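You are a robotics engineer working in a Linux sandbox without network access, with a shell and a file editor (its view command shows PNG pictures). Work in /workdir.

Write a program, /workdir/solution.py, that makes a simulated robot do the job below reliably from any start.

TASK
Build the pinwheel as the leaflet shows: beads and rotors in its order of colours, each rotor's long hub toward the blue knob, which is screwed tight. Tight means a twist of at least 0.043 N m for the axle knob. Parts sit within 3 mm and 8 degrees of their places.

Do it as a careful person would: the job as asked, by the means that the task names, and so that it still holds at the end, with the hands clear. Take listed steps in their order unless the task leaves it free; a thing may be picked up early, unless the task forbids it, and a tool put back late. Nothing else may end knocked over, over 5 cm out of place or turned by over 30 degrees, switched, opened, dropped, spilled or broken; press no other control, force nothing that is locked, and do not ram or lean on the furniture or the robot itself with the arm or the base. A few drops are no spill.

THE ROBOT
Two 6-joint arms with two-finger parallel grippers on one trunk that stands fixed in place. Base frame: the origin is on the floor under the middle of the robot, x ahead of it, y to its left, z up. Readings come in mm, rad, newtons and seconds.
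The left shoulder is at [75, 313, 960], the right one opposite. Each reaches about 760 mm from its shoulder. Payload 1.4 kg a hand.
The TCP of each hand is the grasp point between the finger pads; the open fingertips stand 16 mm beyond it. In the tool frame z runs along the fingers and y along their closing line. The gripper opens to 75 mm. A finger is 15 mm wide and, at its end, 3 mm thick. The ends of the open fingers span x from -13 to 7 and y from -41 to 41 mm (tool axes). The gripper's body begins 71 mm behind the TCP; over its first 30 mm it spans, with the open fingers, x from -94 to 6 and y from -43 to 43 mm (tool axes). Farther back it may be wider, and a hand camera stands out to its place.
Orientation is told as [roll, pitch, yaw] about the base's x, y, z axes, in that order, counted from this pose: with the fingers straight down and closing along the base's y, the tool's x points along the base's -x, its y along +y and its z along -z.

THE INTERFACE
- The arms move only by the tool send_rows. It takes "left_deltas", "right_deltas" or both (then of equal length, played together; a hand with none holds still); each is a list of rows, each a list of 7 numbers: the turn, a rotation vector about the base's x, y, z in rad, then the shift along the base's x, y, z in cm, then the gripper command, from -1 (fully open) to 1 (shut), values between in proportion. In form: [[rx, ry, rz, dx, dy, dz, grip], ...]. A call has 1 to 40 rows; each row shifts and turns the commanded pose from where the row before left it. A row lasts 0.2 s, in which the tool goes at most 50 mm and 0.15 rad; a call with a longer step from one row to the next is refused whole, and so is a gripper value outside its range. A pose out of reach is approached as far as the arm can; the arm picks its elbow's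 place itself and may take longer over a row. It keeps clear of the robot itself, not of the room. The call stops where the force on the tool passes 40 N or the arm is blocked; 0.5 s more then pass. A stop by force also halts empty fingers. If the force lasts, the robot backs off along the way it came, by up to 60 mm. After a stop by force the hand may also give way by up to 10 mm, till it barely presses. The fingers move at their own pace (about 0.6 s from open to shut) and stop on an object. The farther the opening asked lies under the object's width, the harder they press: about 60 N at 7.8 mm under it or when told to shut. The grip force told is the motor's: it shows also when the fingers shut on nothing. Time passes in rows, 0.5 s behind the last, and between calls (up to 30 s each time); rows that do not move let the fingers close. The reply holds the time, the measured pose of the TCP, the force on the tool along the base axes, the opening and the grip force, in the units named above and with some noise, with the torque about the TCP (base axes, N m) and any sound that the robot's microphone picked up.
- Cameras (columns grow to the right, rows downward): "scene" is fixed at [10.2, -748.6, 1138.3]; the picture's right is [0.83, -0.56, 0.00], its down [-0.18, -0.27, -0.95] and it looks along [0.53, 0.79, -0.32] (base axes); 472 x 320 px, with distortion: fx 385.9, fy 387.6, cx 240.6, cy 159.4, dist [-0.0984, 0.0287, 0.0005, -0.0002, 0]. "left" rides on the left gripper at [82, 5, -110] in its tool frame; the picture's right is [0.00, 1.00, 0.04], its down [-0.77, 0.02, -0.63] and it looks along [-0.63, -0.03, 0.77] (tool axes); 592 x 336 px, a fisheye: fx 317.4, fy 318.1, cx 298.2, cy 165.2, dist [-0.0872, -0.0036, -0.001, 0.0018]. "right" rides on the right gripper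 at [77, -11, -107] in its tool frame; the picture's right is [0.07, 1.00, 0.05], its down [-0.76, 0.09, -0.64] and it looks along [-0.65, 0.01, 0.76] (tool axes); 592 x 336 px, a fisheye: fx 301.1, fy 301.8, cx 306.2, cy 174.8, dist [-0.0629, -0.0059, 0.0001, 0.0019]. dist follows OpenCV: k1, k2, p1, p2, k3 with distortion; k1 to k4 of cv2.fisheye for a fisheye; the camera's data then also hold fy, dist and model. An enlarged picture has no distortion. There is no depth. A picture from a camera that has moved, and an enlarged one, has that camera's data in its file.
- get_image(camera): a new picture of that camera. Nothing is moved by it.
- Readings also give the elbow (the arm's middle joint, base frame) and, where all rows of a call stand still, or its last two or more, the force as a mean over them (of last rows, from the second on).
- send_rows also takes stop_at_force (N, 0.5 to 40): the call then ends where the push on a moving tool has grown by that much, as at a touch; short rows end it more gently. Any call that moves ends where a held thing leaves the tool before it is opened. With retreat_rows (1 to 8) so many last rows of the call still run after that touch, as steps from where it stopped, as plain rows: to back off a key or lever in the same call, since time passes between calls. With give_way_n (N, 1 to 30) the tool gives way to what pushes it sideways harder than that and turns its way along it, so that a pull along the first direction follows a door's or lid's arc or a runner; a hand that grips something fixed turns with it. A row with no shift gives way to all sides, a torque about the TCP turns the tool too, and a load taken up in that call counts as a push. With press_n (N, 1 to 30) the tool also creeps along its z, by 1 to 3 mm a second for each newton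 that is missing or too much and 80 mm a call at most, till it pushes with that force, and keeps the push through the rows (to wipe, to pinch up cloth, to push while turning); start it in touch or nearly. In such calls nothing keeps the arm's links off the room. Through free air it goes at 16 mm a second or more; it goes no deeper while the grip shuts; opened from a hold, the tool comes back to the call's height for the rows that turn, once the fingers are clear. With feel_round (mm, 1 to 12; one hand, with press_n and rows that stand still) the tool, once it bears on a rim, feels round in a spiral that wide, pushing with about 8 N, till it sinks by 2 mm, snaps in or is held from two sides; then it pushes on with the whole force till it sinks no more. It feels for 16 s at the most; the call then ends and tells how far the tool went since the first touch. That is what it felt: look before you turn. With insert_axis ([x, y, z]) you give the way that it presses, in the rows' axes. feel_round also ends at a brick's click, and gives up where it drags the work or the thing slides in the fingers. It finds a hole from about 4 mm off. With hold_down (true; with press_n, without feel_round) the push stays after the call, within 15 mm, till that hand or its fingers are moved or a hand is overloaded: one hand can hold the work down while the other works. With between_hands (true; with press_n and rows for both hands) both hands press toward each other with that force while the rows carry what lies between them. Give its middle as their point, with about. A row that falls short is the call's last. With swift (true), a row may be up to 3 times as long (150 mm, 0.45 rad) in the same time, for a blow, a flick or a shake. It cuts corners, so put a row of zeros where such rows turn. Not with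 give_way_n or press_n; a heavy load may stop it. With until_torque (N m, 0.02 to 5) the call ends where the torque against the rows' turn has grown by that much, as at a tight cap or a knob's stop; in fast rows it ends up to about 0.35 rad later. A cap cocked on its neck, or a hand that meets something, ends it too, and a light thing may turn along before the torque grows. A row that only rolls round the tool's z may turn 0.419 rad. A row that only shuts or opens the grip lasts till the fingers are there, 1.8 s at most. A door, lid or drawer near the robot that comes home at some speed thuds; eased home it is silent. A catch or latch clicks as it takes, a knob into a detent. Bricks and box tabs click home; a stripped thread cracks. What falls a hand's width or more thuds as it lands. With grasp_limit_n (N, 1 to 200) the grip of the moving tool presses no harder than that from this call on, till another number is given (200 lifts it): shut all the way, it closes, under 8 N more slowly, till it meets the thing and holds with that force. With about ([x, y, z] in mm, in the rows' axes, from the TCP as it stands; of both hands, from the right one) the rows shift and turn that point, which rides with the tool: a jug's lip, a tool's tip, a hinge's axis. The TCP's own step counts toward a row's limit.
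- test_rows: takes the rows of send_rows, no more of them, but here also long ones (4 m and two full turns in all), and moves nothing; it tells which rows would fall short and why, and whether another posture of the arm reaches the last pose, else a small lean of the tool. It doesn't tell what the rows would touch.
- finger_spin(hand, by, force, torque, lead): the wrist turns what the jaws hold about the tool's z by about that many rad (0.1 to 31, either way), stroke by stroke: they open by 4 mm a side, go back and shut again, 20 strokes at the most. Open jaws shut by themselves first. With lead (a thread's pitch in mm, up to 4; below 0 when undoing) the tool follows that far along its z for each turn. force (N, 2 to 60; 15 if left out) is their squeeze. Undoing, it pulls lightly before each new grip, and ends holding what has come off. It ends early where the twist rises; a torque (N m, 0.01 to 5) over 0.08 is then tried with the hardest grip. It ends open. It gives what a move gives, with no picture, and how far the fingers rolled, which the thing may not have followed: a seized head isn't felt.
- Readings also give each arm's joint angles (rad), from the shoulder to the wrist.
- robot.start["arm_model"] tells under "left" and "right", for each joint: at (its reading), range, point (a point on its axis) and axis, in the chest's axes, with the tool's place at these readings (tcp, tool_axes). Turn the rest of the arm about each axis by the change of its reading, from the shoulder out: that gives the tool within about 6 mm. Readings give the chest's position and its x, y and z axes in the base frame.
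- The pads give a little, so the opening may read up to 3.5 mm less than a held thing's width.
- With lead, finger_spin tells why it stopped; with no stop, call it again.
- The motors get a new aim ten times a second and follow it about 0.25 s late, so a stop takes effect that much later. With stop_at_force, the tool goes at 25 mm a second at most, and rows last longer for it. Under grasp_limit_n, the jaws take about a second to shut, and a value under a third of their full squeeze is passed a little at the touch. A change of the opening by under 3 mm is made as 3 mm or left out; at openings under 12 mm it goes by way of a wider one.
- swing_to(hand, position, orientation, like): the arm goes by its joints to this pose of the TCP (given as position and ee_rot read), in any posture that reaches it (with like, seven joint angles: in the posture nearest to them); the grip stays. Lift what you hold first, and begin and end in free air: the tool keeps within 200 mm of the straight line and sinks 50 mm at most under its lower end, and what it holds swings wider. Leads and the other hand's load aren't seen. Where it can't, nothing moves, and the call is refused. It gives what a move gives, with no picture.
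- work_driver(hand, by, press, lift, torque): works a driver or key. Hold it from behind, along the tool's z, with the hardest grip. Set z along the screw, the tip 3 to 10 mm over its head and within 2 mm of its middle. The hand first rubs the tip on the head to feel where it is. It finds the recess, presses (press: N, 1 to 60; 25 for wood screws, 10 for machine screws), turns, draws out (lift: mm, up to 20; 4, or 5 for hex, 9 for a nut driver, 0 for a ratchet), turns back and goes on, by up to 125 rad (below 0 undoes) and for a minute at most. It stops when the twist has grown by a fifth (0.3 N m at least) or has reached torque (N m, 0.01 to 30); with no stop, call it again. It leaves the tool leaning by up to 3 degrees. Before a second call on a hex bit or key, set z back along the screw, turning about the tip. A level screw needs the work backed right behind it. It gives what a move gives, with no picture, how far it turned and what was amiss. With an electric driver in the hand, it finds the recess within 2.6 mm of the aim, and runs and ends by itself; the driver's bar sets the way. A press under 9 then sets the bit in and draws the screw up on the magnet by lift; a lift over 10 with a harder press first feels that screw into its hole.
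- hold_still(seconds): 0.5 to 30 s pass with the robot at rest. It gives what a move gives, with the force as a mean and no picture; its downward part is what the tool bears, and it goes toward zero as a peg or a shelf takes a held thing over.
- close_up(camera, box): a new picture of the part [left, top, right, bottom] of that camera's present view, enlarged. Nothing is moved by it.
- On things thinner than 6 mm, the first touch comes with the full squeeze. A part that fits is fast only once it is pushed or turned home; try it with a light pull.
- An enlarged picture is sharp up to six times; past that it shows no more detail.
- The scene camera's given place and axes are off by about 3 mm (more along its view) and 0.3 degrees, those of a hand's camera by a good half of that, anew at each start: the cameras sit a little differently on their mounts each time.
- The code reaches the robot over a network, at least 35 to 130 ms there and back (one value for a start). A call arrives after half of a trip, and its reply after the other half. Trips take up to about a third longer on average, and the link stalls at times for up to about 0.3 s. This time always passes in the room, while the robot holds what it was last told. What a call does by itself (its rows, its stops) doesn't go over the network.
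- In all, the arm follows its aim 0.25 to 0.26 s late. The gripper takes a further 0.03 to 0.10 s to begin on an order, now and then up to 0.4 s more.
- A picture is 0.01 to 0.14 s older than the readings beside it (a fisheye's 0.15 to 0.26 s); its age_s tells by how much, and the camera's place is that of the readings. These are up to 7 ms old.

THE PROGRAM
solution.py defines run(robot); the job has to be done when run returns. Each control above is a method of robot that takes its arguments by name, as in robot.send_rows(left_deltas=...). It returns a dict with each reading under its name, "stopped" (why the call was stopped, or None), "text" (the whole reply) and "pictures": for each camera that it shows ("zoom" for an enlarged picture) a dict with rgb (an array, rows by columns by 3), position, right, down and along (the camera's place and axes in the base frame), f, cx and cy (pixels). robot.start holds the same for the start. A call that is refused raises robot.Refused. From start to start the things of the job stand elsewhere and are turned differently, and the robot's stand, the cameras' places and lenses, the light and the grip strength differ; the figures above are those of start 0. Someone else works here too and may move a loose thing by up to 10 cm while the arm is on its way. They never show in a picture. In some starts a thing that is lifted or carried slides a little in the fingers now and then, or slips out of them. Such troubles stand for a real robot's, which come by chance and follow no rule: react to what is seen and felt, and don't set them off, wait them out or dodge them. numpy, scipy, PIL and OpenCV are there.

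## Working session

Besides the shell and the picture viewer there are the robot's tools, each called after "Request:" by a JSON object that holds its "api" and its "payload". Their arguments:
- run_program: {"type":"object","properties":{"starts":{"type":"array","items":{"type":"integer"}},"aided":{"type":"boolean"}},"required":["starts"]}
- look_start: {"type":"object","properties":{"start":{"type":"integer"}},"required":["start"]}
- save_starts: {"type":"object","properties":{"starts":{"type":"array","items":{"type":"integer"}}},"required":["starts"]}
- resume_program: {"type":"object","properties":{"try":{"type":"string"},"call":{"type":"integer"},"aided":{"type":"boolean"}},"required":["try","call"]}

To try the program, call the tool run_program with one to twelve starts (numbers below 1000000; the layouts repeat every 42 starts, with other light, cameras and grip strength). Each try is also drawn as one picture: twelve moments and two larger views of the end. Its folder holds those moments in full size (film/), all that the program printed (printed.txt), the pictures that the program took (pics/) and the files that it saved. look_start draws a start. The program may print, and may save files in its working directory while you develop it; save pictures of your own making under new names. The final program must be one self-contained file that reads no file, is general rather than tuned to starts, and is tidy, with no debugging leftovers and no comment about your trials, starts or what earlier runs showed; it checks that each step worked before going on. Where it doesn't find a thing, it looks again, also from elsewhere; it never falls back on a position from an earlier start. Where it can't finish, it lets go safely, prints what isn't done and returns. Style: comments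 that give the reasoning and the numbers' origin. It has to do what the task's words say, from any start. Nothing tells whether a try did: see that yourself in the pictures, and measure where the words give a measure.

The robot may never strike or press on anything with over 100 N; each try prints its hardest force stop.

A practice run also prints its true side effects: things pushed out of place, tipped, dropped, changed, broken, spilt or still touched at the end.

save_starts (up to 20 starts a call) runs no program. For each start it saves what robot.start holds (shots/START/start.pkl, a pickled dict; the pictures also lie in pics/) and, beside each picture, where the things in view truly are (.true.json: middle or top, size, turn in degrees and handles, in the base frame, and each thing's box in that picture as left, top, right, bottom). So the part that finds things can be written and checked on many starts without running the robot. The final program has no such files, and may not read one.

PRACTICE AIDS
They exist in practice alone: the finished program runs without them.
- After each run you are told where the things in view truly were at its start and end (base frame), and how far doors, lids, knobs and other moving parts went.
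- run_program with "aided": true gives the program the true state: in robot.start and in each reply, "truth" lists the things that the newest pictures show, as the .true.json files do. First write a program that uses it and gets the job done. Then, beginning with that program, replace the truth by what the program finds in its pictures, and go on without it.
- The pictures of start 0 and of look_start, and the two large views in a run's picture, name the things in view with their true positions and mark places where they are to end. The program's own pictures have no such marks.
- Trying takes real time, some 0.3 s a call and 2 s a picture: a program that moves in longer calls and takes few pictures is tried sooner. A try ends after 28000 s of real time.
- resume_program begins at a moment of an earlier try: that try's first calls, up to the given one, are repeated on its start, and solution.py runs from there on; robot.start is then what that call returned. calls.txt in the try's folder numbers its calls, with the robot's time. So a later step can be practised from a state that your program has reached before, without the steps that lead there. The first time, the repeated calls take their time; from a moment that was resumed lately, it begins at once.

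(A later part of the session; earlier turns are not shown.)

```bash
cd /workdir && cat src/g_calibrate.py src/h_handle.py
```

```text
# ---------------------------------------------------------------- calibration
# The hands are read some degrees and up to 30 mm off, and the fits leave half a millimetre.
# So both cameras first look at the foot from many postures. That gives each arm's errors, the
# foot's place and the kit's scale, all in one frame in which the table is level.

class Calibration:
    # What is expected beforehand. Per arm: shift and turn of its base, the same of its camera's
    # mount, zero errors of five joints. Then the foot's place, its turn and the kit's scale.
    ARM = [10, 8, 3, 0.015, 0.015, 0.02, 1.5, 1.5, 2, 0.004, 0.004, 0.004, 0.03, 0.03, 0.05, 0.05, 0.05]
    PRIOR = np.array(ARM + ARM + [50, 50, 30, 0.2, 0.03])

    def __init__(self, room, foot):
        self.room, self.foot, self.first = room, foot, foot.pose
        self.x, self.doubt = np.zeros(len(self.PRIOR)), np.eye(len(self.PRIOR))
        self.sights = []    # each a view and the foot's pose in its camera's frame, at scale 1

    def adopt(self, x):
        x = x * self.PRIOR
        self.room.left.set_errors(x[:17])
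        self.room.right.set_errors(x[17:34])
        self.foot.pose = self.first.stepped(np.r_[x[34:37], 0, 0, x[37]])
        Thing.scale = 1 + x[38]
        self.room.table = self.foot.pose.p[2] - Foot.height * Thing.scale

    def expected(self, views):
        arm = views[0].arm
        camera = arm.tool(arm.true(np.array([v.read for v in views]), np.array([v.slack for v in views]))) @ arm.mount
        seen = camera.inv() @ self.foot.pose
        return Pose(seen.R, seen.p / Thing.scale)

    def misfit(self, x):
        self.adopt(x)
        misses = []
        for arm in self.room.arms:
            mine = [s for s in self.sights if s[0].arm is arm]
            if mine:
                seen = Pose([s[1].R for s in mine], [s[1].p for s in mine])
                misses.append(self.expected([s[0] for s in mine]).step_to(seen) / [0.5, 0.5, 0.6, 0.003, 0.003, 0.002])
        return np.vstack(misses)

    def add(self, view, pose):
        seen = view.pose.inv() @ squared_with(pose, self.foot.pose)
        self.sights.append((view, Pose(seen.R, seen.p / Thing.scale)))
        result = least_squares(lambda x: np.r_[self.misfit(x).ravel(), x], self.x, loss="soft_l1", f_scale=2, max_nfev=12)
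        self.x, self.doubt = result.x, np.linalg.inv(result.jac.T @ result.jac)
        self.adopt(self.x)

    def sight(self, arm):
        """Looks for the foot as widely as the doubt that is left calls for."""
        guesses = []
        for x in [*RANDOM.multivariate_normal(self.x, self.doubt, 20), self.x]:
            self.adopt(x)
            guesses.append((arm.pose @ arm.mount).inv() @ self.foot.pose)
        spread = np.std([Pose().step_to(guesses[-1].inv() @ g) for g in guesses], 0) + [1, 1, 1, 0.005, 0.005, 0.005]
        view = self.room.picture(arm, self.foot.points(), [self.foot], 8 + 2.5 * spread[:3].max())
        guess = self.foot.pose
        if spread[:3].max() > 6:
            guess = Pose(guess.R, [*foot_places(view, self.room.table), guess.p][0])
        fit = fit_foot(view, [guess], np.minimum(spread, [6, 6, 12, 0.06, 0.06, 0.06]))
        if fit:
            self.add(view, fit.pose)

    def tour(self, arm, count, stride, margin):
        """Sights from postures as unlike those so far as the room allows."""
        n = 5000
        ways = direction(RANDOM.uniform(-np.pi, np.pi, n), np.arcsin(RANDOM.uniform(0.45, 1, n)))
        q, _ = self.room.viewpoints(arm, self.foot.points(), ways, RANDOM.uniform(200, 400, n), [self.foot])
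        q = q[norm(q - arm.q) < max(stride, np.percentile(norm(q - arm.q), 3))]
        q = q[self.room.gauge(arm)(q) > margin]
        visited = [arm.true(view.read, view.slack) for view, _ in self.sights if view.arm is arm]
        stops = []
        for _ in range(min(count, len(q))):
            stops.append(q[norm(q[:, None] - np.array(visited + stops)).min(1).argmax()])
        while stops:
            if self.room.go_to_first(arm, [stops.pop(int(norm(stops - arm.q).argmin()))], margin) is not None:
                self.sight(arm)


def squared_with(pose, other):
    """The pose of a square thing, turned by whole quarters to agree best with the other."""
    return max((pose @ Pose(rot(Z, k * np.pi / 2)) for k in range(4)), key=lambda p: p.x @ other.x)


def foot_places(view, table):
    """Where the foot may be, on that part of the table where both arms can work."""
    foot = Foot(Pose())
    found = Map([view], (200, -400), (800, 400), 4).matches(foot.marks(), foot.turns, table)
    return [(pose @ foot.resting()).p for score, pose in found if score > 0.3]


def fit_foot(view, guesses, spread):
    fit = max((Foot(guess).fit([view], spread) for guess in guesses), key=lambda f: f.score)
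    fit = Foot(fit.pose).fit([view], [2, 2, 4, 0.02, 0.02, 0.02])
    # A true fit lays over 80 % of the outline on edges, a false one under 60 %.
    return fit if fit.share > 0.72 and fit.count > 40 else None


def foot_sights(room, arm):
    """Views, each with what may be the foot's pose. Nothing is known of the table yet, so the arm stays high."""
    for yaw, pitch in ((35, 1.5), (25, 1.3), (50, 1.5), (10, 1.5), (45, 1.2), (65, 1.3), (-10, 1.3)):
        room.make_way(arm)
        room.go(arm, np.array([-arm.outward * yaw * DEG, 0.1, 1.4, pitch, 0, 0]))
        # Any likely height will do to lay out the picture; the fit finds the distance from the size.
        for place in foot_places(room.picture(arm), arm.stand.p[2] - 180)[:3]:
            view = room.picture(arm, place + drum(95, -30, 0))
            fit = fit_foot(view, [Pose(rot(Z, turn * DEG), place) for turn in range(0, 90, 15)], [8, 8, 20, 0.07, 0.07, 0.1])
            if fit and angle_between(fit.pose.z, Z) < 10 * DEG:
                yield view, fit.pose


def find_foot(room):
    """A sight by each camera. Uncalibrated, they agree within 45 mm if both are of the foot."""
    for left in foot_sights(room, room.left):
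        for right in foot_sights(room, room.right):
            if norm(left[1].p - right[1].p) < 80:
                return left, right
    raise Trouble("the foot wasn't found")


def calibrate(room):
    room.rest()
    first = find_foot(room)
    seen = first[0][1]
    foot = Foot(Pose(rot(Z, heading(seen.x)), seen.p))
    room.things.append(foot)
    calibration = Calibration(room, foot)
    for view, pose in first:
        calibration.add(view, pose)
    # Until they are surveyed: low things anywhere on the table, and the leaflet behind the foot.
    behind = [(x, y, z) for y in (-600, 600) for x, z in ((10, 0), (120, 250), (900, 0), (900, 250))]
    room.unknown = [room.layer(50), hull(foot.pose.p + behind)]
    room.rest()
    for arm in room.arms:
        calibration.tour(arm, 3, 1.3, 45)
        calibration.tour(arm, 9, 9.0, 30)
        room.go(arm, arm.rest)
        if sum(view.arm is arm for view, _ in calibration.sights) < 8:
            raise Trouble(f"the {arm.side} camera doesn't see the foot well enough to calibrate its arm")
    return calibration


# ---------------------------------------------------------------- picking and putting

HOVER = 45      # height from which a thing is looked at last and taken; over all that lies round it
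MARGIN = 5.5    # between each open finger and the thing
DETOUR = 2.5    # as much strain as it is worth to put a thing down and take it anew


def strain(room, arm, thing, grips, places):
    """For each grip and each column of places, how hard it is for the arm to hold the thing at all
    of that column: near the end of a joint's range, stretched out or close to something.
    Infinite where it can't."""
    clearance = room.gauge(arm, [thing], thing.width + 2 * MARGIN)
    q = arm.joints(places[:, None] @ grips[:, None])
    leeway = arm.leeway(q).min(0)
    cost = np.where(leeway > 0.06, 0.08 / np.abs(leeway) + 3 * np.clip(1.1 - q[..., 2].min(0), 0, 1), np.inf)
    for at in q:
        fine = np.isfinite(cost)
        if fine.any():
            gap = clearance(at[fine])
            # The balls stand up to 4 mm proud of the real hand, so a slight overlap is a last resort.
            cost[fine] += np.where(gap > -4, 4 / np.maximum(gap, 1) + 3 * np.maximum(1 - gap, 0), np.inf)
    return cost


def along(poses, way, distances):
    """A row of the poses for each distance."""
    return poses[None].shifted(np.reshape(distances, (-1, 1, 1)) * way)


class Choice:
    """Per arm and grip, the easiest column of the places: its strain and its first pose."""

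    def __init__(self, room, thing, places):
        self.grips, dislike = thing.grips()
        cost = np.array([strain(room, arm, thing, self.grips, places) for arm in room.arms])
        self.cost, self.poses = cost.min(2) + dislike / 2, places[0, cost.argmin(2)]

    @classmethod
    def lying(cls, room, thing, pose):
        return cls(room, thing, along(thing.alike(pose), Z, [0, HOVER]))

    def to(self, other):
        return (self.cost + other.cost).min()


def free_spots(room, thing, count=24):
    """Poses, well apart, in which the thing could lie with room round it."""
    n = 1500
    places = np.c_[RANDOM.uniform(215, 520, n), RANDOM.uniform(-400, 400, n), np.zeros(n)]
    places[:, 2] = room.floor(places)
    poses = Pose(rot(Z, RANDOM.uniform(-np.pi, np.pi, n)), places) @ thing.resting()
    points = outline_points(thing, poses)
    points[..., 2] = room.table + 12    # a level at which rims and rests are met
    gap = Solids([s for t in room.things if t is not thing for s in t.solids()]).distance(points).min(1)
    # The table's edge isn't known, but there is table all over between the trays.
    table = Solids([hull(np.vstack([t.points() for t in room.all((Tray, Foot))]))])
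    gap[table.distance(points).max(1) > 0] = -100
    poses = poses[gap > min(25, np.percentile(gap, 98))]
    chosen = [0]
    while len(chosen) < count:
        chosen.append(norm(poses.p[:, None] - poses.p[chosen]).min(1).argmax())
    return [poses[i] for i in set(chosen)]


def look_at(room, arm, thing, spread, least=0.6):
    """A close-up of the thing from where the camera is; corrects its pose if it is seen there."""
    view = room.picture(arm, thing.focus(), [thing], 6 + 5 * max(spread[:3]))
    fit = thing.fit([view], spread)
    if fit.share > least:
        thing.pose = fit.pose
    return fit.share > least


def is_gripped(arm, thing):
    """The pads give by up to 3.5 mm."""
    return -4.5 < arm.width - thing.width < 1.5


def pick(room, thing, here, there):
    """Takes the thing in the way that suits both choices best. Gives the arm, and the pose there."""
    best = np.unravel_index((here.cost + there.cost).argmin(), here.cost.shape)
    arm, grip, thing.pose = room.arms[best[0]], here.grips[best[1]], here.poses[best]
    room.make_way(arm)
    arm.opening = 60
    hover = (thing.pose @ grip).shifted(HOVER * Z)
    hidden = Solids(room.solids([thing])).hide((hover @ arm.mount).p, thing.focus()).mean() > 0.3
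    if hidden:
        room.look_from(arm, thing.focus(), Z, 0.25, 170, [thing])
    else:
        room.go(arm, arm.joints(hover))
    if not look_at(room, arm, thing, thing.lying_spread):
        raise Lost(f"the {thing} isn't where it was")
    tool = thing.pose @ grip
    if hidden:
        room.go(arm, arm.joints(tool.shifted(HOVER * Z)))
    arm.grip(thing.width + 2 * MARGIN)
    arm.slide(tool.shifted(25 * Z))
    arm.settle(tool.shifted(25 * Z), 16 * Z, 1.5)
    arm.slide(tool, 0.2, False)
    for _ in range(2):
        if norm(arm.pose(16 * Z) - tool(16 * Z)) > 1.2:
            arm.nudge(16 * Z, tool(16 * Z), free=False)
    arm.grip(0, grasp_limit_n=thing.squeeze)
    if not is_gripped(arm, thing):
        arm.grip(max(arm.width, thing.width) + 2 * MARGIN)
        arm.slide(tool.shifted(HOVER * Z), free=False)
        raise Lost(f"the fingers missed the {thing}")
    # The jaws have centred it.
    arm.grasp = arm.pose.inv() @ thing.pose
    arm.grasp = arm.grasp.shifted(-Y * (arm.grasp @ grip).p[1])
    arm.held = thing
    arm.slide(tool.shifted(HOVER * Z), free=False)
    return arm, there.poses[best]


def let_go(arm, way):
    thing, arm.held = arm.held, None
    arm.grip(thing.width + 2 * MARGIN)
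    arm.slide(arm.pose.shifted(way), 0.4, False)


def put(room, arm, pose):
    thing, tool = arm.held, pose @ arm.grasp.inv()
    room.go(arm, arm.joints(tool.shifted(HOVER * Z)))
    arm.slide(tool, 0.2, False)
    let_go(arm, HOVER * Z)
    thing.pose = pose


def fetch(room, thing, places):
    """Gives the arm that holds the thing in a grip with which it can take it to the places. Where
    no grip suits both ends well, the thing is first moved to a spot from which one does."""
    here, there = Choice.lying(room, thing, thing.pose), Choice(room, thing, places)
    if here.to(there) > here.cost.min() + there.cost.min() + DETOUR:
        spots = [Choice.lying(room, thing, pose) for pose in free_spots(room, thing)]
        spot = min(spots, key=lambda s: here.to(s) + s.to(there))
        if spot.to(there) + here.to(spot) - here.cost.min() < here.to(there):
            put(room, *pick(room, thing, here, spot))
            here = spot
    if not np.isfinite(here.to(there)):
        raise NoWay(f"no grip suits the {thing}")
    return pick(room, thing, here, there)[0]
```

```bash
cd /workdir && cat src/i_join.py
```

```text
# ---------------------------------------------------------------- joining two parts
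# The arm alone gets a part to within 2 to 5 mm of its place. So the other hand's camera looks
# at the part and its host from two sides, and the part's grasp is corrected by what it sees.

def from_two_sides(room, eye, face, sights, focus, without, shoot, read):
    """Takes the camera round a face, until read makes sense of what shoot got at two places well
    apart. sights are the least and the greatest sine of the camera's angle over the face.
    The newest pictures come first."""
    n = 6000
    ways = turned(face.R, direction(RANDOM.uniform(-np.pi, np.pi, n), np.arcsin(RANDOM.uniform(*sights, n))))
    far = 150 + 320 * RANDOM.uniform(size=n) ** 2
    q, i = room.viewpoints(eye, face(np.vstack([corners((-6, -6, 0.5), (6, 6, 10)), -8 * Z])), ways, far, without)
    clear = room.gauge(eye)(q) > 25
    q, ways, far = q[clear], ways[i][clear], far[i][clear]
    # Best are near views that take in all of the focus, with the table as a plain background,
    # but not from so high that its top glares.
    seen = eye.lens.inside(eye.lens.project(focus, eye.tool(q) @ eye.mount)).mean(1)
    cost = far / 200 - 2 * seen - np.minimum(ways[:, 2], 0.3) + 3 * np.maximum(ways[:, 2] - 0.7, 0)
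    visits = []
    for _ in range(min(5, len(q))):
        partners = [way for way, _ in visits] or ways
        order = np.argsort(cost + 1 / (norm(np.cross(ways[:, None], partners)).max(1) + 0.01) + 0.3 * norm(q - eye.q))
        went = room.go_to_first(eye, q[order])
        way = ways[order[went or 0]]
        cost += 2 * (angle_between(ways, way) < 0.25)
        if went is not None:
            views = shoot()
            for other_way, other_views in visits:
                result = norm(np.cross(way, other_way)) > 0.4 and read(views + other_views)
                if result:
                    return result
            visits.append((way, views))


class Joint:
    """A held thing on its way onto or into a host. Depths count from the host's mouth."""

    def __init__(self, room, arm, host, spin):
        self.room, self.arm, self.eye = room, arm, room.other(arm)
        self.thing, self.host, self.spin = arm.held, host, spin
        self.squint = np.zeros(3)   # how far the watching camera is off, where it stands now

    goal = property(lambda self: self.host.mouth() @ self.spin)
    depth = property(lambda self: -self.goal.inv()(self.thing.pose.p)[2])

    def tool(self, depth):
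        return self.goal.shifted(-np.multiply.outer(depth, self.goal.z)) @ self.arm.grasp.inv()

    def pictures(self):
        """Close-ups of the mouth and of the whole host."""
        frames = self.goal(drum(18, -35, 35)), self.host.focus()
        return [self.room.picture(self.eye, frame, [self.thing, self.host]) for frame in frames]

    def read(self, views, host_spread, wobble):
        """The fits of host and thing, or None if either is in doubt."""
        host = self.host.fit([view.amended(self.thing) for view in views], host_spread, wobble)
        close = [view.amended(self.host, -shift) for view, shift in zip(views, host.shifts)][::2]
        thing = self.thing.fit(close, self.thing.held_spread, wobble / 3)
        if host.share > 0.55 and min(thing.shares) > 0.55:
            return host, thing

    def study(self, host_spread):
        face = self.goal.shifted(-max(self.depth + 5, 0) * self.goal.z)
        fits = from_two_sides(self.room, self.eye, face, self.host.sights, self.host.focus(), [self.thing, self.host],
                              self.pictures, lambda views: self.read(views, host_spread, 0.6))
        self.squint = fits[0].shifts[0] if fits else np.zeros(3)
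        return fits

    def measure(self):
        fits = self.study(self.host.standing_spread)
        if not fits:
            raise Trouble(f"the {self.thing} isn't seen at the {self.host}")
        self.host.pose, self.thing.pose = fits[0].pose, fits[1].pose
        self.arm.grasp = self.arm.pose.inv() @ self.thing.pose

    def glance(self):
        """Where the thing is against the mouth, which it may be pushing aside. One view mostly does."""
        views = [view.amended(None, -self.squint) for view in self.pictures()]
        spread = np.multiply(self.host.standing_spread, [2, 1, 0.3, 1, 1, 1])
        fits = self.read(views, spread, 0) or self.study(spread)
        if fits:
            return (self.host.mouth(fits[0].pose) @ self.spin).inv()(fits[1].pose.p)

    def is_on(self, depth):
        at = self.glance()
        return at is not None and -at[2] > depth and norm(at[:2]) < 4

    def approach(self):
        self.room.go(self.arm, self.arm.joints(self.tool(-25)))
        self.stand_off()

    def stand_off(self):
        self.arm.slide(self.tool(-9), free=False)
        self.arm.settle(self.tool(-9), self.arm.grasp.p, 2.5)

    def run_up(self, bite):
        """Each move ends about 0.7 mm off at random. Steps that all go the same way share the same
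        friction, so their misses can be averaged. On the level axle, a touch tips the pinwheel up
        and folds the wrist down; a part that comes a little high is helped on by that."""
        arm, point, axis = self.arm, self.arm.grasp.p, self.goal.z
        marks = self.goal.p - np.outer([-15, -10, -7, -4.5, -2, bite], axis) + 0.8 * (Z - axis[2] * axis)
        arm.settle(self.tool(-7), point, 5)
        arm.nudge(point, marks[0])
        arm.nudge(point, marks[1])
        for here, there, share in zip(marks[1:], marks[2:], (0.5, 0.4, 0.3, 0.25)):
            step = there - here + share * (here - self.thing.pose.p)
            arm.creep(point, np.linspace(0, step, int(norm(step) / 1.5) + 2)[1:])

    def coax(self, depth):
        """Whether the thing is that deep, if need be after stirring it off a rim or shoulder. The
        host goes along for the first 3 mm or so."""
        if self.is_on(depth):
            return True
        turns = np.arange(1, 33) / 8
        circles = direction(2 * np.pi * turns) * np.interp(turns, [0, 0.5, 3, 4], [0, 2, 5.5, 0])[:, None]
        self.arm.creep(self.arm.grasp.p, turned(self.goal.R, circles))
        return self.is_on(depth)

    def enter(self, deep=0):
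        """Just in, which does no harm if it misses; then, for loose parts, so deep that there is no doubt."""
        for attempt in range(12):
            if attempt % 2 == 0:
                self.measure()
            self.run_up(3.5)
            if self.coax(1.2):
                if not deep:
                    return
                self.arm.slide(self.tool(deep), 0.1, False)
                if self.coax(deep - 3.5):
                    return
            self.stand_off()
        raise Trouble(f"the {self.thing} doesn't go onto the {self.host}")

    def reach(self, depth):
        """How much of that depth the arm can follow, with room to open the fingers."""
        depths = np.linspace(self.depth, depth, 40)
        q = self.arm.joints(self.tool(depths))
        clearance = self.room.gauge(self.arm, [self.thing], self.thing.width + 2 * MARGIN)
        return depths[np.cumprod((clearance(q) > 0) & (self.arm.leeway(q) > 0.03))[1:].sum()]

    def inspect(self, depth, within):
        """Makes sure that the thing, now free of the fingers, sits that deep."""
        room, thing = self.room, self.thing
        thing.pose = self.goal.shifted(-depth * self.goal.z)
        top = thing.pose @ Pose(p=thing.height * thing.scale * Z)

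        def read(views):
            fit = thing.fit(views, (2.5, 2.5, within, *thing.held_spread[3:]), 0.6)
            return min(fit.shares) > 0.55 and fit

        for eye in self.arm, self.eye:
            room.make_way(eye)
            fit = from_two_sides(room, eye, top, (0.25, 0.85), thing.focus(), [thing, self.host],
                                 lambda: [room.picture(eye, thing.focus(), [thing], 20)], read)
            if fit:
                thing.pose = fit.pose
                return self.depth > depth - within
        raise Lost(f"the {thing} isn't seen on the {self.host}")

    def thread(self, depth):
        """Slides a loose part toward its depth. Its weight or the next part does the rest."""
        self.enter(15)
        self.room.make_way(self.arm)
        self.arm.slide(self.tool(self.reach(depth - 1)), 0.2, False)
        left_at = depth if self.goal.z[2] > 0.9 else self.depth
        let_go(self.arm, (20 + self.depth) * self.goal.z)
        on = self.inspect(left_at, 5)
        self.thing.pose = self.goal.shifted(-depth * self.goal.z)
        return on

    def push(self, depth, most):
        """Pushes a newton harder whenever the thing hardly moves, until it stands still at that depth."""
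        arm, force, stalls = self.arm, 2, 0
        while stalls < 3 and force <= most:
            was = self.depth
            if arm.lean(self.tool(min(was + 1, depth)), arm.grasp.p, -force * self.goal.z):
                break
            if self.depth < was + 1.5:
                force, stalls = force + 1, stalls + (self.depth > depth - 2)
        arm.lean(self.tool(min(self.depth, depth)), arm.grasp.p, 0 * Z)

    def press(self, depth):
        """Seats a tight part."""
        self.enter()
        self.room.make_way(self.arm)
        self.push(depth, 20)
        let_go(self.arm, -35 * self.arm.pose.z)
        return self.inspect(depth, 2.5)


class Screwing(Joint):
    """The knob on the axle's thread. Angles count clockwise from the spin that it came in."""
    PITCH = 1.0
    # The twist asked for is 0.043 N m. With this grip the pads slip at about 0.2 N m, which is
    # half of what would tip the pinwheel over.
    TWIST, SQUEEZE = 0.07, 10

    angle = property(lambda self: -heading((self.goal.inv() @ self.thing.pose).x))

    def joints(self, angles, depth):
        return self.arm.joints(self.goal.shifted(-depth * self.goal.z) @ Pose(rot(Z, -angles)) @ self.arm.grasp.inv())

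    def arc(self):
        """How far the hand can turn to either side."""
        clearance = self.room.gauge(self.arm, [self.thing], self.thing.width + 2 * MARGIN + 3)
        ends = []
        for angles in np.outer([-1, 1], np.arange(0, 120, 5) * DEG):
            q = np.array([self.joints(angles, depth) for depth in (-5, 3)])
            ends.append(angles[np.cumprod(((self.arm.leeway(q) > 0.06) & (clearance(q) > 0)).all(0)[1:]).sum()])
        return ends

    def turn(self, start, end, depth, pace, free=False, **options):
        return self.arm.follow(self.joints(np.linspace(start, end, 12), depth), pace, free, **options)

    def engage(self):
        """Sets the knob on with a turn, and tries it with a light pull, which has to draw the axle
        along. Gives the angle that it is left at."""
        for _ in range(8):
            self.measure()
            self.run_up(3)
            end = min(self.arc()[1], 60 * DEG)
            self.turn(0, end, 3, 0.4)
            self.turn(end, end, -5, 0.4)
            views = [view.amended(self.thing, -self.squint) for view in self.pictures()]
            fit = self.host.fit(views, np.multiply(self.host.standing_spread, [2, 1, 1, 1, 1, 1]))
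            if self.goal.inv()(self.host.mouth(fit.pose).p)[2] > 3:
                self.turn(end, end, 3, 0.4)
                return end
            self.turn(end, end, -12, 0.4)
            self.turn(end, 0, -12, 0.6)
            self.stand_off()
        raise Trouble("the knob doesn't catch the thread")

    def screw(self, seat):
        """Stroke by stroke, until the twist has ended two strokes in a row."""
        arm, knob = self.arm, self.thing
        angle, depth, stops = self.engage(), 3.0, 0
        self.room.make_way(arm)
        start, end = self.arc()
        for _ in range(int(12 * 2 * np.pi / (end - start))):
            arm.grip(knob.width + 2 * MARGIN + 3)
            arm.grasp = Pose(arm.grasp.R, (-3, 0, 5) - 7 * arm.grasp.z)     # in the middle of the pads
            self.turn(angle, start, depth, 1.0, True)
            arm.grip(0, grasp_limit_n=self.SQUEEZE)
            stopped = self.turn(start, end, depth, 0.9, until_torque=self.TWIST)
            angle = np.clip(self.angle, start, end)
            depth = min(depth + self.PITCH * (angle - start) / (2 * np.pi), seat)
            stops = stops + 1 if "torque" in (stopped or "") or arm.moment @ self.goal.z > 0.15 else 0
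            if stops == 2:
                break
        let_go(arm, 25 * self.goal.z)
        return self.inspect(seat, 2.5) and stops == 2
```

```bash
cd /workdir && cat src/j_survey.py src/k_build.py dev/full.py dev/hooks.py dev/aid.py tools/build.py tools/lib.py
```

```text
# ---------------------------------------------------------------- finding things

def overview(room, arm, low, high):
    """Pictures that between them show that part of the table, from near and from above where the arm can."""
    points = RANDOM.uniform([*low, room.table + 10], [*high, room.table + 10], (250, 3))
    q = RANDOM.uniform([-1.3, -0.4, 0.9, 0.7, -0.6, -1.9], [1.3, 1.0, 2.0, 1.45, 0.6, 1.9], (2500, 6))
    q = q[np.abs((arm.tool(q) @ arm.mount).p[:, 2] - room.table - 340) < 70]
    q = q[room.gauge(arm)(q) > 35]
    camera = arm.tool(q) @ arm.mount
    seen = camera.inv()(points)
    shown = arm.lens.inside(arm.lens.project(seen, Pose()), 20) & (unit(seen)[..., 2] > 0.65)
    shown &= ~Solids(arm.screens(arm.mount.inv())).hide(np.zeros(3), seen)
    # A spot is shown the better the more pixels it gets; 1 is straight down from 400 mm.
    quality = shown * np.minimum(400 ** 2 * (camera.p[:, 2:] - room.table) / norm(seen) ** 3, 1)
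    need, stops, views = np.ones(len(points)), [], []
    while len(stops) < 7 and (need ** 2).mean() > 0.015:
        best = (quality @ need ** 2).argmax()
        need *= 1 - 0.75 * quality[best]
        stops.append(q[best])
        quality[best] = 0
    while stops:
        if room.go_to_first(arm, [stops.pop(int(norm(stops - arm.q).argmin()))]) is not None:
            views.append(room.picture(arm, without=room.things))
    return views


def side_of(room, arm):
    """Two corners of the arm's side of the table, from the foot to the end of its reach."""
    x, y, _ = room.all(Foot)[0].pose.p
    out = y + arm.outward * 620
    return np.array([(170, min(y, out)), (x + 310, max(y, out))])


def try_places(room, thing, flat, count):
    """Puts the thing, in turn, at the free places at which the map shows it best."""
    found = []
    for span in thing.spans:
        thing.span = span
        found += [(score, span, pose) for score, pose in flat.matches(thing.marks(), thing.turns, room.table + thing.raised)]
    others = Solids([s for t in room.things if t is not thing and not isinstance(t, Tray) for s in t.solids()])
    found = [f for f in sorted(found, key=lambda f: -f[0]) if f[0] > 0.3 and others.distance(f[2].p + 10 * Z) > 0
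             and (thing.raised or room.floor(f[2].p) == room.table)]
    for _, thing.span, pose in found[:count]:
        thing.pose = Pose(pose.R, [*pose.p[:2], room.floor(pose.p) if thing.raised else room.table]) @ thing.resting()
        yield


def find_large(room, thing, flat):
    """For things that the overview shows well enough."""
    for _ in try_places(room, thing, flat, 4):
        fit = thing.fit(flat.views[-7:], thing.lying_spread, 1.0)
        if fit.share > 0.6:
            thing.pose, thing.span = fit.pose, thing.span and thing.span * (1 + fit.x[6])
            return True
    return False


def find_part(room, arm, thing, flat):
    """A place counts if the part's outline fits close-ups from two sides."""
    for _ in try_places(room, thing, flat, 4):
        views, back = [], heading(arm.stand.p - thing.pose.p)
        for side in (-1, 1):
            try:
                room.look_from(arm, thing.focus(), direction(back + side, 62 * DEG), 0.25, 190, room.all(Tray) + [thing])
            except NoWay:
                break
            views.append(room.picture(arm, thing.focus(), [thing], 25))
            fit = thing.fit(views, np.multiply(thing.lying_spread, 2), 0.7)
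            if min(fit.shares) < 0.6:
                break
        else:
            thing.pose, thing.spans = fit.pose, [thing.span]
            return True
    return False


def survey(room):
    """Each arm looks over its own side, first for what belongs there, and then for whatever is
    still missing. Large things come first, since bits of them may look like the small ones."""
    colours = "green", "white", "orange"
    left = [Leaflet(Pose()), StickTray(Pose()), Stick(Pose()), *(Bead(Pose(), c) for c in colours), Block(Pose()),
            Spacer(Pose()), Spacer(Pose())]
    right = [left[0], Tray(Pose()), *(Rotor(Pose(), c) for c in colours), Knob(Pose())]
    views = []
    for arm, wanted in zip(room.arms * 3, [left, right] + [left + right[2:], right + left[2:]] * 2):
        wanted = [thing for thing in wanted if thing not in room.things]
        if not wanted:
            continue
        room.make_way(arm)
        low, high = side_of(room, arm)
        fine = Map(overview(room, arm, low, high), low, high, 2)
        views += fine.views
        coarse = Map(views, low - (0, 250), high + (0, 250), 4)
        for thing in wanted:
            if find_part(room, arm, thing, fine) if thing.raised else find_large(room, thing, coarse):
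                room.things.append(thing)
            if room.all(Leaflet):
                room.unknown = [room.layer(35)]
    missing = [str(thing) for thing in left + right[1:] if thing not in room.things]
    if missing:
        raise Trouble("not found: " + ", ".join(missing))


def find_again(room, thing):
    """Looks round the place where it was, and then over the whole table."""
    near = min(room.arms, key=lambda arm: norm(arm.stand.p - thing.pose.p))
    was, middle = thing.pose, thing.points().mean(0)[:2]
    for arm, bounds in [(near, (middle - 190, middle + 190))] + [(arm, side_of(room, arm)) for arm in (near, room.other(near))]:
        room.make_way(arm)
        if find_part(room, arm, thing, Map(overview(room, arm, *bounds), *bounds, 2)):
            return
    thing.pose = was
    raise Trouble(f"the {thing} is nowhere to be seen")


def read_leaflet(room):
    """The colours of the beads from the bottom up, and of the rotors from the block outward."""
    leaflet = room.all(Leaflet)[0]
    spots = leaflet.on_sheet(Leaflet.beads + Leaflet.rotors, leaflet.pose)
    for arm in room.arms * 2:
        room.make_way(arm)
        try:
            room.look_from(arm, spots, (leaflet.pose @ leaflet.sheet).z, 0.25, 350, [leaflet], 30)
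        except NoWay:
            continue
        pose = leaflet.fit([room.picture(arm, without=[leaflet])], leaflet.lying_spread).pose
        view, orders = room.picture(arm, spots, margin=25), []
        for places, radius in ((Leaflet.beads, 2.5), (Leaflet.rotors, 4)):
            patches = [leaflet.on_sheet(place + ring(radius, 0)[:, :2], pose) for place in places]
            # Of the three colours, green is the least red and orange the most, by over 0.25 each.
            red = colour_axes(view.sample(view.project(patches)))[..., 1].mean(1)
            if np.diff(np.sort(red)).min() > 0.12:
                orders.append([("green", "white", "orange")[rank] for rank in red.argsort().argsort()])
        if len(orders) == 2:
            return orders
    raise Trouble("the leaflet can't be read")


# ---------------------------------------------------------------- the job

# How deep each part goes, at scale 1, as measured on the built pinwheel.
STICK_DEPTH, BLOCK_DEPTH, SHAFT, KNOB_DEPTH = 23.7, 18.0, 102.9, 9.4


def places_on(host, spins, depth):
    """The poses that the hand must be able to give a part: before the mouth, and well on."""
    mouth = host.mouth()
    return along(mouth @ spins, mouth.z, [25, -min(depth, 80 if mouth.z[2] > 0.9 else 45)])


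def axle_spin(room, block, stick):
    """The block fits the square stick in four ways. This is the one that suits the arms best."""
    lying, costs = block.pose, []
    parts = [room.all(kind)[0] for kind in (Spacer, Rotor, Knob)]
    here = [Choice.lying(room, part, part.pose) for part in [block] + parts]
    for k in range(4):
        there = [Choice(room, block, places_on(stick, stick.spins()[[k]], BLOCK_DEPTH))]
        block.pose = stick.mouth().shifted(-BLOCK_DEPTH * Z) @ stick.spins()[k]
        there += [Choice(room, part, places_on(block, part.spins(), part.height + 15)) for part in parts]
        block.pose = lying
        costs.append(sum(min(a.to(b) - a.cost.min(), b.cost.min() + DETOUR) for a, b in zip(here, there)))
    return stick.spins()[[np.argmin(costs)]]


def mount(room, thing, host, depth, spins=None):
    """Fetches a part and joins it to its host, starting afresh when something goes amiss."""
    depth, spins = depth * Thing.scale, spins or thing.spins()
    for _ in range(6):
        try:
            places = places_on(host, spins, depth)
            arm = fetch(room, thing, places)
            spin = spins[strain(room, arm, thing, arm.grasp.inv()[None], places).argmin()]
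            joint = (Screwing if isinstance(thing, Knob) else Joint)(room, arm, host, spin)
            joint.approach()
            if (joint.screw if isinstance(thing, Knob) else joint.thread if isinstance(thing, Turned) else joint.press)(depth):
                return
            raise Trouble(f"the {thing} isn't home")
        except Lost as trouble:
            print(f"{trouble}; looking for it")
            find_again(room, thing)
    raise Trouble(f"the {thing} couldn't be fitted")


def build(room, done):
    calibrate(room)
    survey(room)
    bead_colours, rotor_colours = read_leaflet(room)
    foot, stick, block, knob = (room.all(kind)[0] for kind in (Foot, Stick, Block, Knob))
    beads, rotors = ([thing for colour in colours for thing in room.all(kind) if thing.colour == colour]
                     for kind, colours in ((Bead, bead_colours), (Rotor, rotor_colours)))
    first, last = room.all(Spacer)
    steps = [(stick, foot, STICK_DEPTH)]
    steps += [(bead, stick, Stick.height - STICK_DEPTH - i * Bead.height) for i, bead in enumerate(beads)]
    steps += [(block, stick, BLOCK_DEPTH)]
    depth = SHAFT
    for thing in first, *rotors, last:
        steps += [(thing, block, depth)]
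        depth -= thing.height
    return steps + [(knob, block, KNOB_DEPTH)]
def tr(*names): return [(t['name'][-5:], t['centre'], t['yaw'], t['tilt']) for t in TRUTH.get('now', []) if any(n in t['name'] for n in names) and t['centre'][2] > 0]
_pick = pick
def pick(*a):
    r = _pick(*a); arm = r[0]; g = arm.grasp.inv(); say('picked', arm.held, arm.side, g.p, g.z, 'w', arm.width, round(arm.held.width, 1), 'cost %.1f' % a[2].to(a[3])); return r
_gl = Joint.glance
def gl(s): r = _gl(s); say('  glance', r, 'believed', s.goal.inv()(s.thing.pose.p)); return r
Joint.glance = gl
_me = Joint.measure
def me(s):
    h, g = s.host.mouth(), s.arm.grasp; _me(s); say('  measured host', dd(h, s.host.mouth()), 'grasp', dd(g, s.arm.grasp))
Joint.measure = me
_in = Joint.inspect
def ins(s, depth, within): r = _in(s, depth, within); say('  inspected', s.thing, r, s.goal.inv()(s.thing.pose.p), 'want %.1f' % depth); return r
Joint.inspect = ins
_cr = Arm.creep
def cr(s, *a):
    if len(a[1]) > 20: say('     stir')
    return _cr(s, *a)
Arm.creep = cr
_le = Arm.lean; PUSH = []
def le(s, tool, point, force):
    r = _le(s, tool, point, force); PUSH.append('%d:%.1f' % (round(norm(force)), s.pose(point)[2] % 100))
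    if not norm(force): say('  push', ' '.join(PUSH)); PUSH.clear()
    return r
Arm.lean = le
_tu = Screwing.turn
def tu(s, a, b, d, *k, **o):
    r = _tu(s, a, b, d, *k, **o)
    if o: say('  stroke %d %d d %.1f M %d w %.1f' % (a / DEG, s.angle / DEG, d, 1000 * s.arm.moment @ s.goal.z, s.arm.width))
    return r
Screwing.turn = tu
_fp = find_part
def find_part(room, arm, thing, flat):
    n = COUNT[0]; r = _fp(room, arm, thing, flat)
    if not r or COUNT[0] - n > 5: say('find', thing, r, COUNT[0] - n, thing.pose.p)
    return r
FIRST, LAST = 0, 11
def run(robot):
    robot = Spy(robot); room = None
    try:
        if BLOB: room, steps = restore(robot, BLOB)
        else:
            room = Room(robot); DRAW[0] = False; _su = survey
            def su(room): DRAW[0] = True; say('calibrated %.4f' % Thing.scale); _su(room)
            globals()['survey'] = su
            steps = build(room, []); say([s[0].colour for s in steps])
        for i, (thing, host, depth) in list(enumerate(steps))[FIRST:LAST]:
            checkpoint('s%d' % i, (room, steps))
            mount(room, thing, host, depth, axle_spin(room, thing, host) if isinstance(thing, Block) else None)
        room.rest(); say('DONE')
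    except Exception: print_exc()
    if room: dump(room)
# ================= dev hooks (not in the final program)
import pickle, time, traceback
np.set_printoptions(precision=1, suppress=True, linewidth=220)
T0 = time.time(); COUNT = [0]; NOW = [0.0]; VERB = [False]; SAVED = []; TRUTH = {}; DRAW = [True]
def say(*a):
    s = ' '.join(['[%3d %4.0f]' % (COUNT[0], NOW[0])] + [str(x) for x in a]); open('log.txt', 'a').write(s + '\n')
    if a[0] in ('DONE', 'SAID'): _print(s, flush=True)
_print = print
def print(*a, **k): say('SAID', *a)
def print_exc():
    t = traceback.format_exc(); say(t); say('SAID', t.strip().split('\n')[-1])
class Spy:
    def __init__(s, r): s.r = r; s.start = r.start; s.Refused = r.Refused; s.note(r.start)
    def note(s, r):
        NOW[0] = r.get('time_s', NOW[0]); s.last = r
        if 'truth' in r: TRUTH['now'] = r['truth']; TRUTH.setdefault('start', r['truth'])
    def __getattr__(s, n):
        def f(**k):
            r = getattr(s.r, n)(**k); COUNT[0] += 1; s.note(r)
            if r.get('stopped'): say('STOPPED', r['stopped'])
            for l in r['text'].split('\n'):
                if l and n == 'send_rows' and not l.startswith(('time_s', 'left_', 'right_', 'chest', 'left joints', 'right joints', 'stopped in')): say('TEXT', l)
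            return r
        return f
def overlay(view, fit=None, i=0, txt=''):
    im = view.rgb.astype(np.float32); im = np.clip(im * np.clip(230 / np.percentile(im, 98), 1, 2.5), 0, 255).astype(np.uint8).copy()
    for fit in (fit if isinstance(fit, list) else [fit] if fit else []):
        p = fit.probes[i]; on = fit.on_edge[i] if hasattr(fit, 'on_edge') else np.zeros(len(p.u), bool)
        for u, o in zip(p.u, on):
            cv2.polylines(im, [np.rint(u[1:4] * 16).astype(np.int32)], False, (0, 255, 255) if o else (255, 0, 255), 1, cv2.LINE_AA, 4)
        txt += ' %.2f' % fit.shares[i]
    cv2.putText(im, txt, (4, 22), 0, 0.75, (255, 255, 255), 5); cv2.putText(im, txt, (4, 22), 0, 0.75, (200, 0, 0), 2)
    return im
def show(name, im): cv2.imwrite(name + '.jpg', im[..., ::-1], [cv2.IMWRITE_JPEG_QUALITY, 90])
_picture = Arm.picture
def picture(self, *a, **k):
    v = _picture(self, *a, **k); v.n = COUNT[0]; v.truth = TRUTH.get('now'); v.width = self.width; v.fits = {}; SAVED.append(v); return v
Arm.picture = picture
_fit = Thing.fit
def fit_(self, views, *a, **k):
    f = _fit(self, views, *a, **k)
    if VERB[0]: say('    fit', self, [v.n for v in views], f.x[:3], f.x[3:6] / DEG, (np.array(f.shares) * 100).round().astype(int))
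    if DRAW[0]:
        for i, v in enumerate(views):
            show('f%04d_%s' % (v.n, type(self).__name__), overlay(v, f, i, '%d %s' % (v.n, self)))
            v.__dict__.setdefault('fits', {})[str(self)] = (f.pose.R, f.pose.p, f.share)
    return f
Thing.fit = fit_
def dump(room, extra=None):
    out = []
    for v in SAVED:
        out.append(dict(n=v.n, side=v.arm.side, R=v.pose.R, p=v.pose.p, screens=v.screens, truth=v.truth, read=v.read, slack=v.slack,
                        width=v.width, fits=getattr(v, 'fits', {}), tag=getattr(v, 'tag', '')))
    pickle.dump(dict(views=out, scale=Thing.scale, table=room.table, things=[(str(t), t.pose.R, t.pose.p) for t in room.things],
                     arms={a.side: (a.base.R, a.base.p, a.mount.R, a.mount.p, a.offset) for a in room.arms}, extra=extra, wrench=WRENCH), open('log.pkl', 'wb'))
def pp(pose): return '%s z%s' % (pose.p, (pose.z * 100).round())
def dd(a, b): d = a.step_to(b); return '%s %s' % (d[:3], d[3:] / DEG)

import io, base64, zlib
class _P(pickle.Pickler):
    def persistent_id(s, o):
        if isinstance(o, type) and globals().get(o.__name__) is o and o.__module__ == Pose.__module__: return o.__name__
        if isinstance(o, Spy): return 'robot'
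        if isinstance(o, np.ndarray) and o.size > 100000: return 'big'
def checkpoint(name, state):
    b = io.BytesIO(); _P(b).dump((state, Thing.scale, COUNT[0], TRUTH)); open('cp_%s.bin' % name, 'wb').write(zlib.compress(b.getvalue())); say('CHECKPOINT', name)
def restore(robot, blob):
    class U(pickle.Unpickler):
        def persistent_load(s, n): return robot if n == 'robot' else None if n == 'big' else globals()[n]
    state, Thing.scale, COUNT[0], t = U(io.BytesIO(zlib.decompress(blob))).load(); TRUTH.update(t); return state
BLOB = None
WRENCH = []
_send = Arm.send
def send(self, aims, **o):
    r = _send(self, aims, **o); l = self.robot.last
    WRENCH.append((COUNT[0], self.side, bool(r), self.aim.copy(), self.read.copy(), np.r_[l[self.side + '_wrist_force'], l[self.side + '_moment']])); return r
Arm.send = send
def torques(read, w):
    P = links(read + 1e-4 * np.eye(7, 6, -1))[3]; J = P[0].step_to(P[1:]) / 1e-4 * [1e-3, 1e-3, 1e-3, 1, 1, 1]; return J @ w
def truth_things(room, foot, T=None):
    """things from the truth, moved into the calibrated frame (roughly)"""
    T = T or TRUTH['all']; f = [t for t in T if t['name'] == 'pinwheel foot'][0]
    F = Pose(rot(Z, f['yaw'] * DEG), [*f['centre'][:2], f['foot_top_z'][1]])
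    M = foot.pose @ squared_with(F, foot.pose).inv(); out = []
    for t in T:
        if 'yaw' not in t: continue
        P = M @ Pose(rot(Z, t['yaw'] * DEG), [*t['centre'][:2], t['foot_top_z'][0]]); n = t['name']; o = None
        if n == 'large bead': o = Bead(P)
        if n == 'axle spacer': o = Spacer(P)
        if n == 'axle knob': o = Knob(P)
        if n == 'pinwheel rotor':
            s = t['size'][0]; o = Rotor(P, 'green' if s < 90 else 'white' if s < 120 else 'orange'); o.span = s / 2
        if n == 'square stick':
            P = M @ Pose(rot(Z, t['yaw'] * DEG) @ rot(X, t['tilt'] * DEG), t['centre']); o = Stick(P.shifted(-P.z * Stick.height * Thing.scale / 2))
        if n == 'axle block':
            P = P @ Pose(rot(Z, -np.pi / 2)); o = Block(P.shifted(-P.x * 51.3 * Thing.scale))
        if 'tray' in n: o = (StickTray if 'stick' in n else Tray)(P @ Pose(rot(Z, np.pi / 2))); o.span = t['size'][0] / 2
        if 'leaflet' in n: o = Leaflet(P @ Pose(rot(Z, np.pi / 2), (0, -96.5, 0)))
        if o: out.append(o)
    return out
class Box(Thing):
    def bodies(self):
        a, b, h = self.size
        if 'tray' in self.name:
            return [corners((-a/2, -b/2, 0), (a/2, b/2, 5)) / self.scale] + [corners((a/2 - 7, -a/2, 0), (a/2, a/2, h)) @ rot(Z, k * np.pi / 2) / self.scale for k in range(4)]
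        return [np.array([(x, y, z) for x in (-210, 210) for y, z in ((-97, 0), (97, 0), (30, 265), (45, 265))]) / self.scale]
def gather():
    seen = {}
    for T in [TRUTH['start']] + [v.truth for v in SAVED]:
        for t in T or []:
            for k in [k for k in seen if k[0] == t['name'] and norm(np.array(k[1]) - t['centre']) < 8]: del seen[k]
            seen[(t['name'], tuple(t['centre']))] = t
    TRUTH['all'] = list(seen.values())
_add = Calibration.add
def add(self, view, pose):
    before = dd(self.foot.pose, squared_with(pose, self.foot.pose)); _add(self, view, pose)
    if VERB[0]: say('cal', view.arm.side, (view.read / DEG).round(), before)
Calibration.add = add
def cal_report(c):
    m = c.misfit(c.x); x = c.x * c.PRIOR
    say('cal n', len(m), 'rms', m.std(0).round(2), 'max %.1f' % np.abs(m).max(), 'scale %.4f' % Thing.scale, 'foot', c.foot.pose.p)
    if VERB[0]: say('L', x[:3], x[3:6] * 1e3, x[6:9], x[9:17] * 1e3); say('R', x[17:20], x[20:23] * 1e3, x[23:26], x[26:34] * 1e3)
"""build.py [dev files... | checkpoint.bin]: solution.py = src/*.py + dev files"""
import sys,glob,base64
s=''.join(open(f).read() for f in sorted(glob.glob('/workdir/src/*.py')))
for d in sys.argv[1:]:
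    if d.endswith('.bin'): s+='\nBLOB = base64.b64decode(%r)\n'%base64.b64encode(open(d,'rb').read())
    elif '=' in d: s+='\n'+d+'\n'
    else: s+='\n\n'+open(f'/workdir/dev/{d}.py').read()
compile(s,'solution.py','exec'); open('/workdir/solution.py','w').write(s); print(s.count('\n'),'lines')
import sys,glob,pickle,time,os,json
sys.path.insert(0,'/workdir/tools')
for _f in sorted(glob.glob('/workdir/src/*.py')): exec(compile(open(_f).read(),_f,'exec'))
from mont import mont
from dbg import draw
np.set_printoptions(precision=2,suppress=True,linewidth=200)
class Fake:
    def __init__(s,n): s.start=pickle.load(open(f'/workdir/shots/{n}/start.pkl','rb'))
from PIL import Image
def load(run,start=None):
    d=f'/workdir/runs/{run}'; L=pickle.load(open(d+'/log.pkl','rb')); V=[]
    R=Fake(0); R.start=L['start'] if 'start' in L else Fake(int(run.split('start')[1])).start
    room=Room(R); Thing.scale=L['scale']; room.table=L['table']
    for a in room.arms:
        x=L['arms'][a.side]; a.base=Pose(*x[:2]); a.mount=Pose(*x[2:4]); a.offset=x[4]
    F=sorted([f for f in glob.glob(d+'/pics/*.png') if '/000_' not in f],key=lambda f:int(os.path.basename(f).split('_')[0]))
    if len(F)!=len(L['views']): print('pictures',len(F),'views',len(L['views']))
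    for e,f in zip(L['views'],F[-len(L['views']):]):
        f=[f]
        j=json.load(open(f[0][:-3]+'json')); j['rgb']=np.array(Image.open(f[0]).convert('RGB')); v=View(j)
        v.__dict__.update(e); v.pose=Pose(e['R'],e['p']); v.arm=getattr(room,e['side']); V.append(v)
    return room,V,L
TRUTH={}
exec(open('/workdir/dev/aid.py').read().split('def gather')[0])
def scene(run):
    """room (foot only), views, true things"""
    room,V,L=load(run); foot=Foot(Pose(*L['things'][0][1:])); room.things=[foot]
    seen={}
    for v in V:
        for t in v.truth or []: seen[(t['name'],tuple(np.round(np.array(t['centre'])/10)))]=t
    T=[]
    for t in seen.values():
        if not any(t['name']==o['name'] and norm(np.subtract(t['centre'],o['centre']))<8 for o in T): T.append(t)
    return room,V,truth_things(room,foot,T)
RUNS=['039_start0', '039_start2', '039_start7', '040_start3', '040_start6', '040_start9', '040_start10', '040_start16', '040_start17', '040_start19']
def rgb_of(c):
    g=c[...,0]-(c[...,1]-c[...,2])/3; im=np.exp(np.stack([g+c[...,1],g,g-c[...,2]],-1))-12
    return np.ascontiguousarray(np.clip(im,0,255).astype(np.uint8)[::-1,::-1])
```

```bash
cd /workdir && ls runs | tail -8; ls runs/041_start3 | grep -v jpg; cat runs/041_start3/log.txt | cut -c1-220 | tail -60
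```

```text
040_start3
040_start5
040_start6
040_start9
041_start1
041_start11
041_start3
041_start5
calls.txt
cp_s0.bin
cp_s1.bin
cp_s2.bin
cp_s3.bin
cp_s4.bin
cp_s5.bin
cp_s6.bin
film
film.png
log.pkl
log.txt
pics
printed.txt
solution.py
[169  409] picked wooden stick right [12.5 -0.  93.6] [-0.8  0.  -0.6] w 10.2 11.3 cost 1.8
[177  433]   measured host [ 0.8  0.1 -0.6] [ 0.1 -0.   0.1] grasp [-4.6 -3.1  1.3] [ 1.8 -0.  -0.5]
[186  443]   glance [-2.3  0.1 -1.1] believed [-0.8 -0.2 -1.5]
[186  443]      stir
[189  452]   glance [-1.6 -1.3 -1.9] believed [-0.1 -1.4 -3.1]
[203  473]   push 2:69.6 2:68.9 3:67.8 4:65.0 4:63.0 4:61.3 4:59.4 4:55.6 4:53.3 4:52.9 5:53.2 6:53.1 0:52.8
[209  484]   inspected wooden stick True [ -1.2   0.4 -23. ] want 23.2
[209  484] CHECKPOINT s1
[219  506] picked green bead left [-8.7 -0.  22.5] [ 0.7  0.  -0.7] w 30.4 32.2 cost 2.8
[227  524]   measured host [-0.8  1.5 -0.2] [0.  0.2 2.6] grasp [0.7 1.1 0.8] [-0.2 -0.1  0.2]
[236  533]   glance [ 0.5 -1.6 -3.8] believed [-1.2 -0.7 -4. ]
[239  537]   glance [  0.7  -1.6 -16.8] believed [ -1.9  -1.  -16. ]
[247  566]   inspected green bead True [  -1.5   -0.  -156. ] want 156.4
[247  566] CHECKPOINT s2
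[255  583] picked white bead left [-9.1  0.  22.9] [ 0.7 -0.  -0.7] w 29.4 32.2 cost 2.8
[269  613]   measured host [-0.2 -0.2  0.4] [-0.2 -0.4 -2.3] grasp [ 0.  -0.2  0.2] [ 0.6 -0.5 -0.6]
[278  623]   glance [-1.3 -1.9 -1.8] believed [-0.2  0.3 -2.6]
[281  627]   glance [ -0.4  -0.1 -15.9] believed [  0.4   0.6 -16.3]
[289  652]   inspected white bead True [  -0.7   -1.5 -126.9] want 128.0
[289  652] CHECKPOINT s3
[297  667] picked orange bead left [-8.9 -0.  22.4] [ 0.7 -0.  -0.7] w 30.1 32.2 cost 2.7
[305  684]   measured host [-0.4  0.9 -0.5] [-0.1  0.1 -1.7] grasp [ 0.4 -0.2  1.6] [-0.2 -0.4  0.2]
[314  694]   glance [ 1.  -1.1 -2.4] believed [-0.8 -0.  -3.2]
[317  698]   glance [  0.2   1.  -14.8] believed [  0.5   0.2 -15.3]
[325  722]   inspected orange bead True [ -0.   -1.9 -97. ] want 99.6
[325  722] CHECKPOINT s4
[333  738] picked brown block left [ 8.8  0.  22.8] [-0.7 -0.  -0.7] w 23.6 24.6 cost 2.2
[341  756]   measured host [ 0.2 -0.7 -0.3] [0.  0.2 3.2] grasp [1.1 0.5 0.5] [-0.2 -1.1  0.6]
[350  766]   glance [ 0.4  0.1 -2.5] believed [ 0.1  0.5 -3.8]
[359  782]   push 2:23.2 2:20.2 2:18.2 2:16.4 2:15.2 3:14.4 4:14.5 0:15.0
[365  795]   inspected brown block True [  1.3   0.5 -16.1] want 17.6
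[365  795] CHECKPOINT s5
[375  812] picked yellow spacer left [ 2.8 -0.  18.8] [-0.2  0.  -1. ] w 13.9 15.1 cost 1.3
[383  831]   measured host [ 1.3  0.8 -1.1] [ 0.1 -0.1 -0.2] grasp [ 1.   1.7 -1.1] [-0.4 -1.4 -0.1]
[392  841]   glance [ 0.2 -0.3 -4.2] believed [ 0.7  0.6 -3.9]
[395  845]   glance [ -0.5  -0.3 -15. ] believed [ -0.    1.4 -15.5]
[403  870]   inspected yellow spacer True [ -1.5  -0.7 -99. ] want 99.6
[403  870] CHECKPOINT s6
[411  888] picked orange rotor right [-6.9  0.  29.2] [ 0.6  0.  -0.8] w 17.7 18.9 cost 1.7
[413  900] Traceback (most recent call last):
  File "solution.py", line 2045, in run
    mount(room, thing, host, depth, axle_spin(room, thing, host) if isinstance(thing, Block) else None)
    ~~~~~^^^^^^^^^^^^^^^^^^^^^^^^^^^^^^^^^^^^^^^^^^^^^^^^^^^^^^^^^^^^^^^^^^^^^^^^^^^^^^^^^^^^^^^^^^^^^^
  File "solution.py", line 1889, in mount
    if (joint.screw if isinstance(thing, Knob) else joint.thread if isinstance(thing, Turned) else joint.press)(depth):
       ~~~~~~~~~~~~~~~~~~~~~~~~~~~~~~~~~~~~~~~~~~~~~~~~~~~~~~~~~~~~~~~~~~~~~~~~~~~~~~~~~~~~~~~~~~~~~~~~~~~~~~~~^^^^^^^
  File "solution.py", line 1622, in thread
    self.enter(15)
    ~~~~~~~~~~^^^^
  File "solution.py", line 1583, in enter
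    self.measure()
    ~~~~~~~~~~~~^^
  File "solution.py", line 2006, in me
    h, g = s.host.mouth(), s.arm.grasp; _me(s); say('  measured host', dd(h, s.host.mouth()), 'grasp', dd(g, s.arm.grasp))
                                        ~~~^^^
  File "solution.py", line 1532, in measure
    raise Trouble(f"the {self.thing} isn't seen at the {self.host}")
<run_path>.Trouble: the orange rotor isn't seen at the brown block

[413  900] SAID <run_path>.Trouble: the orange rotor isn't seen at the brown block
```

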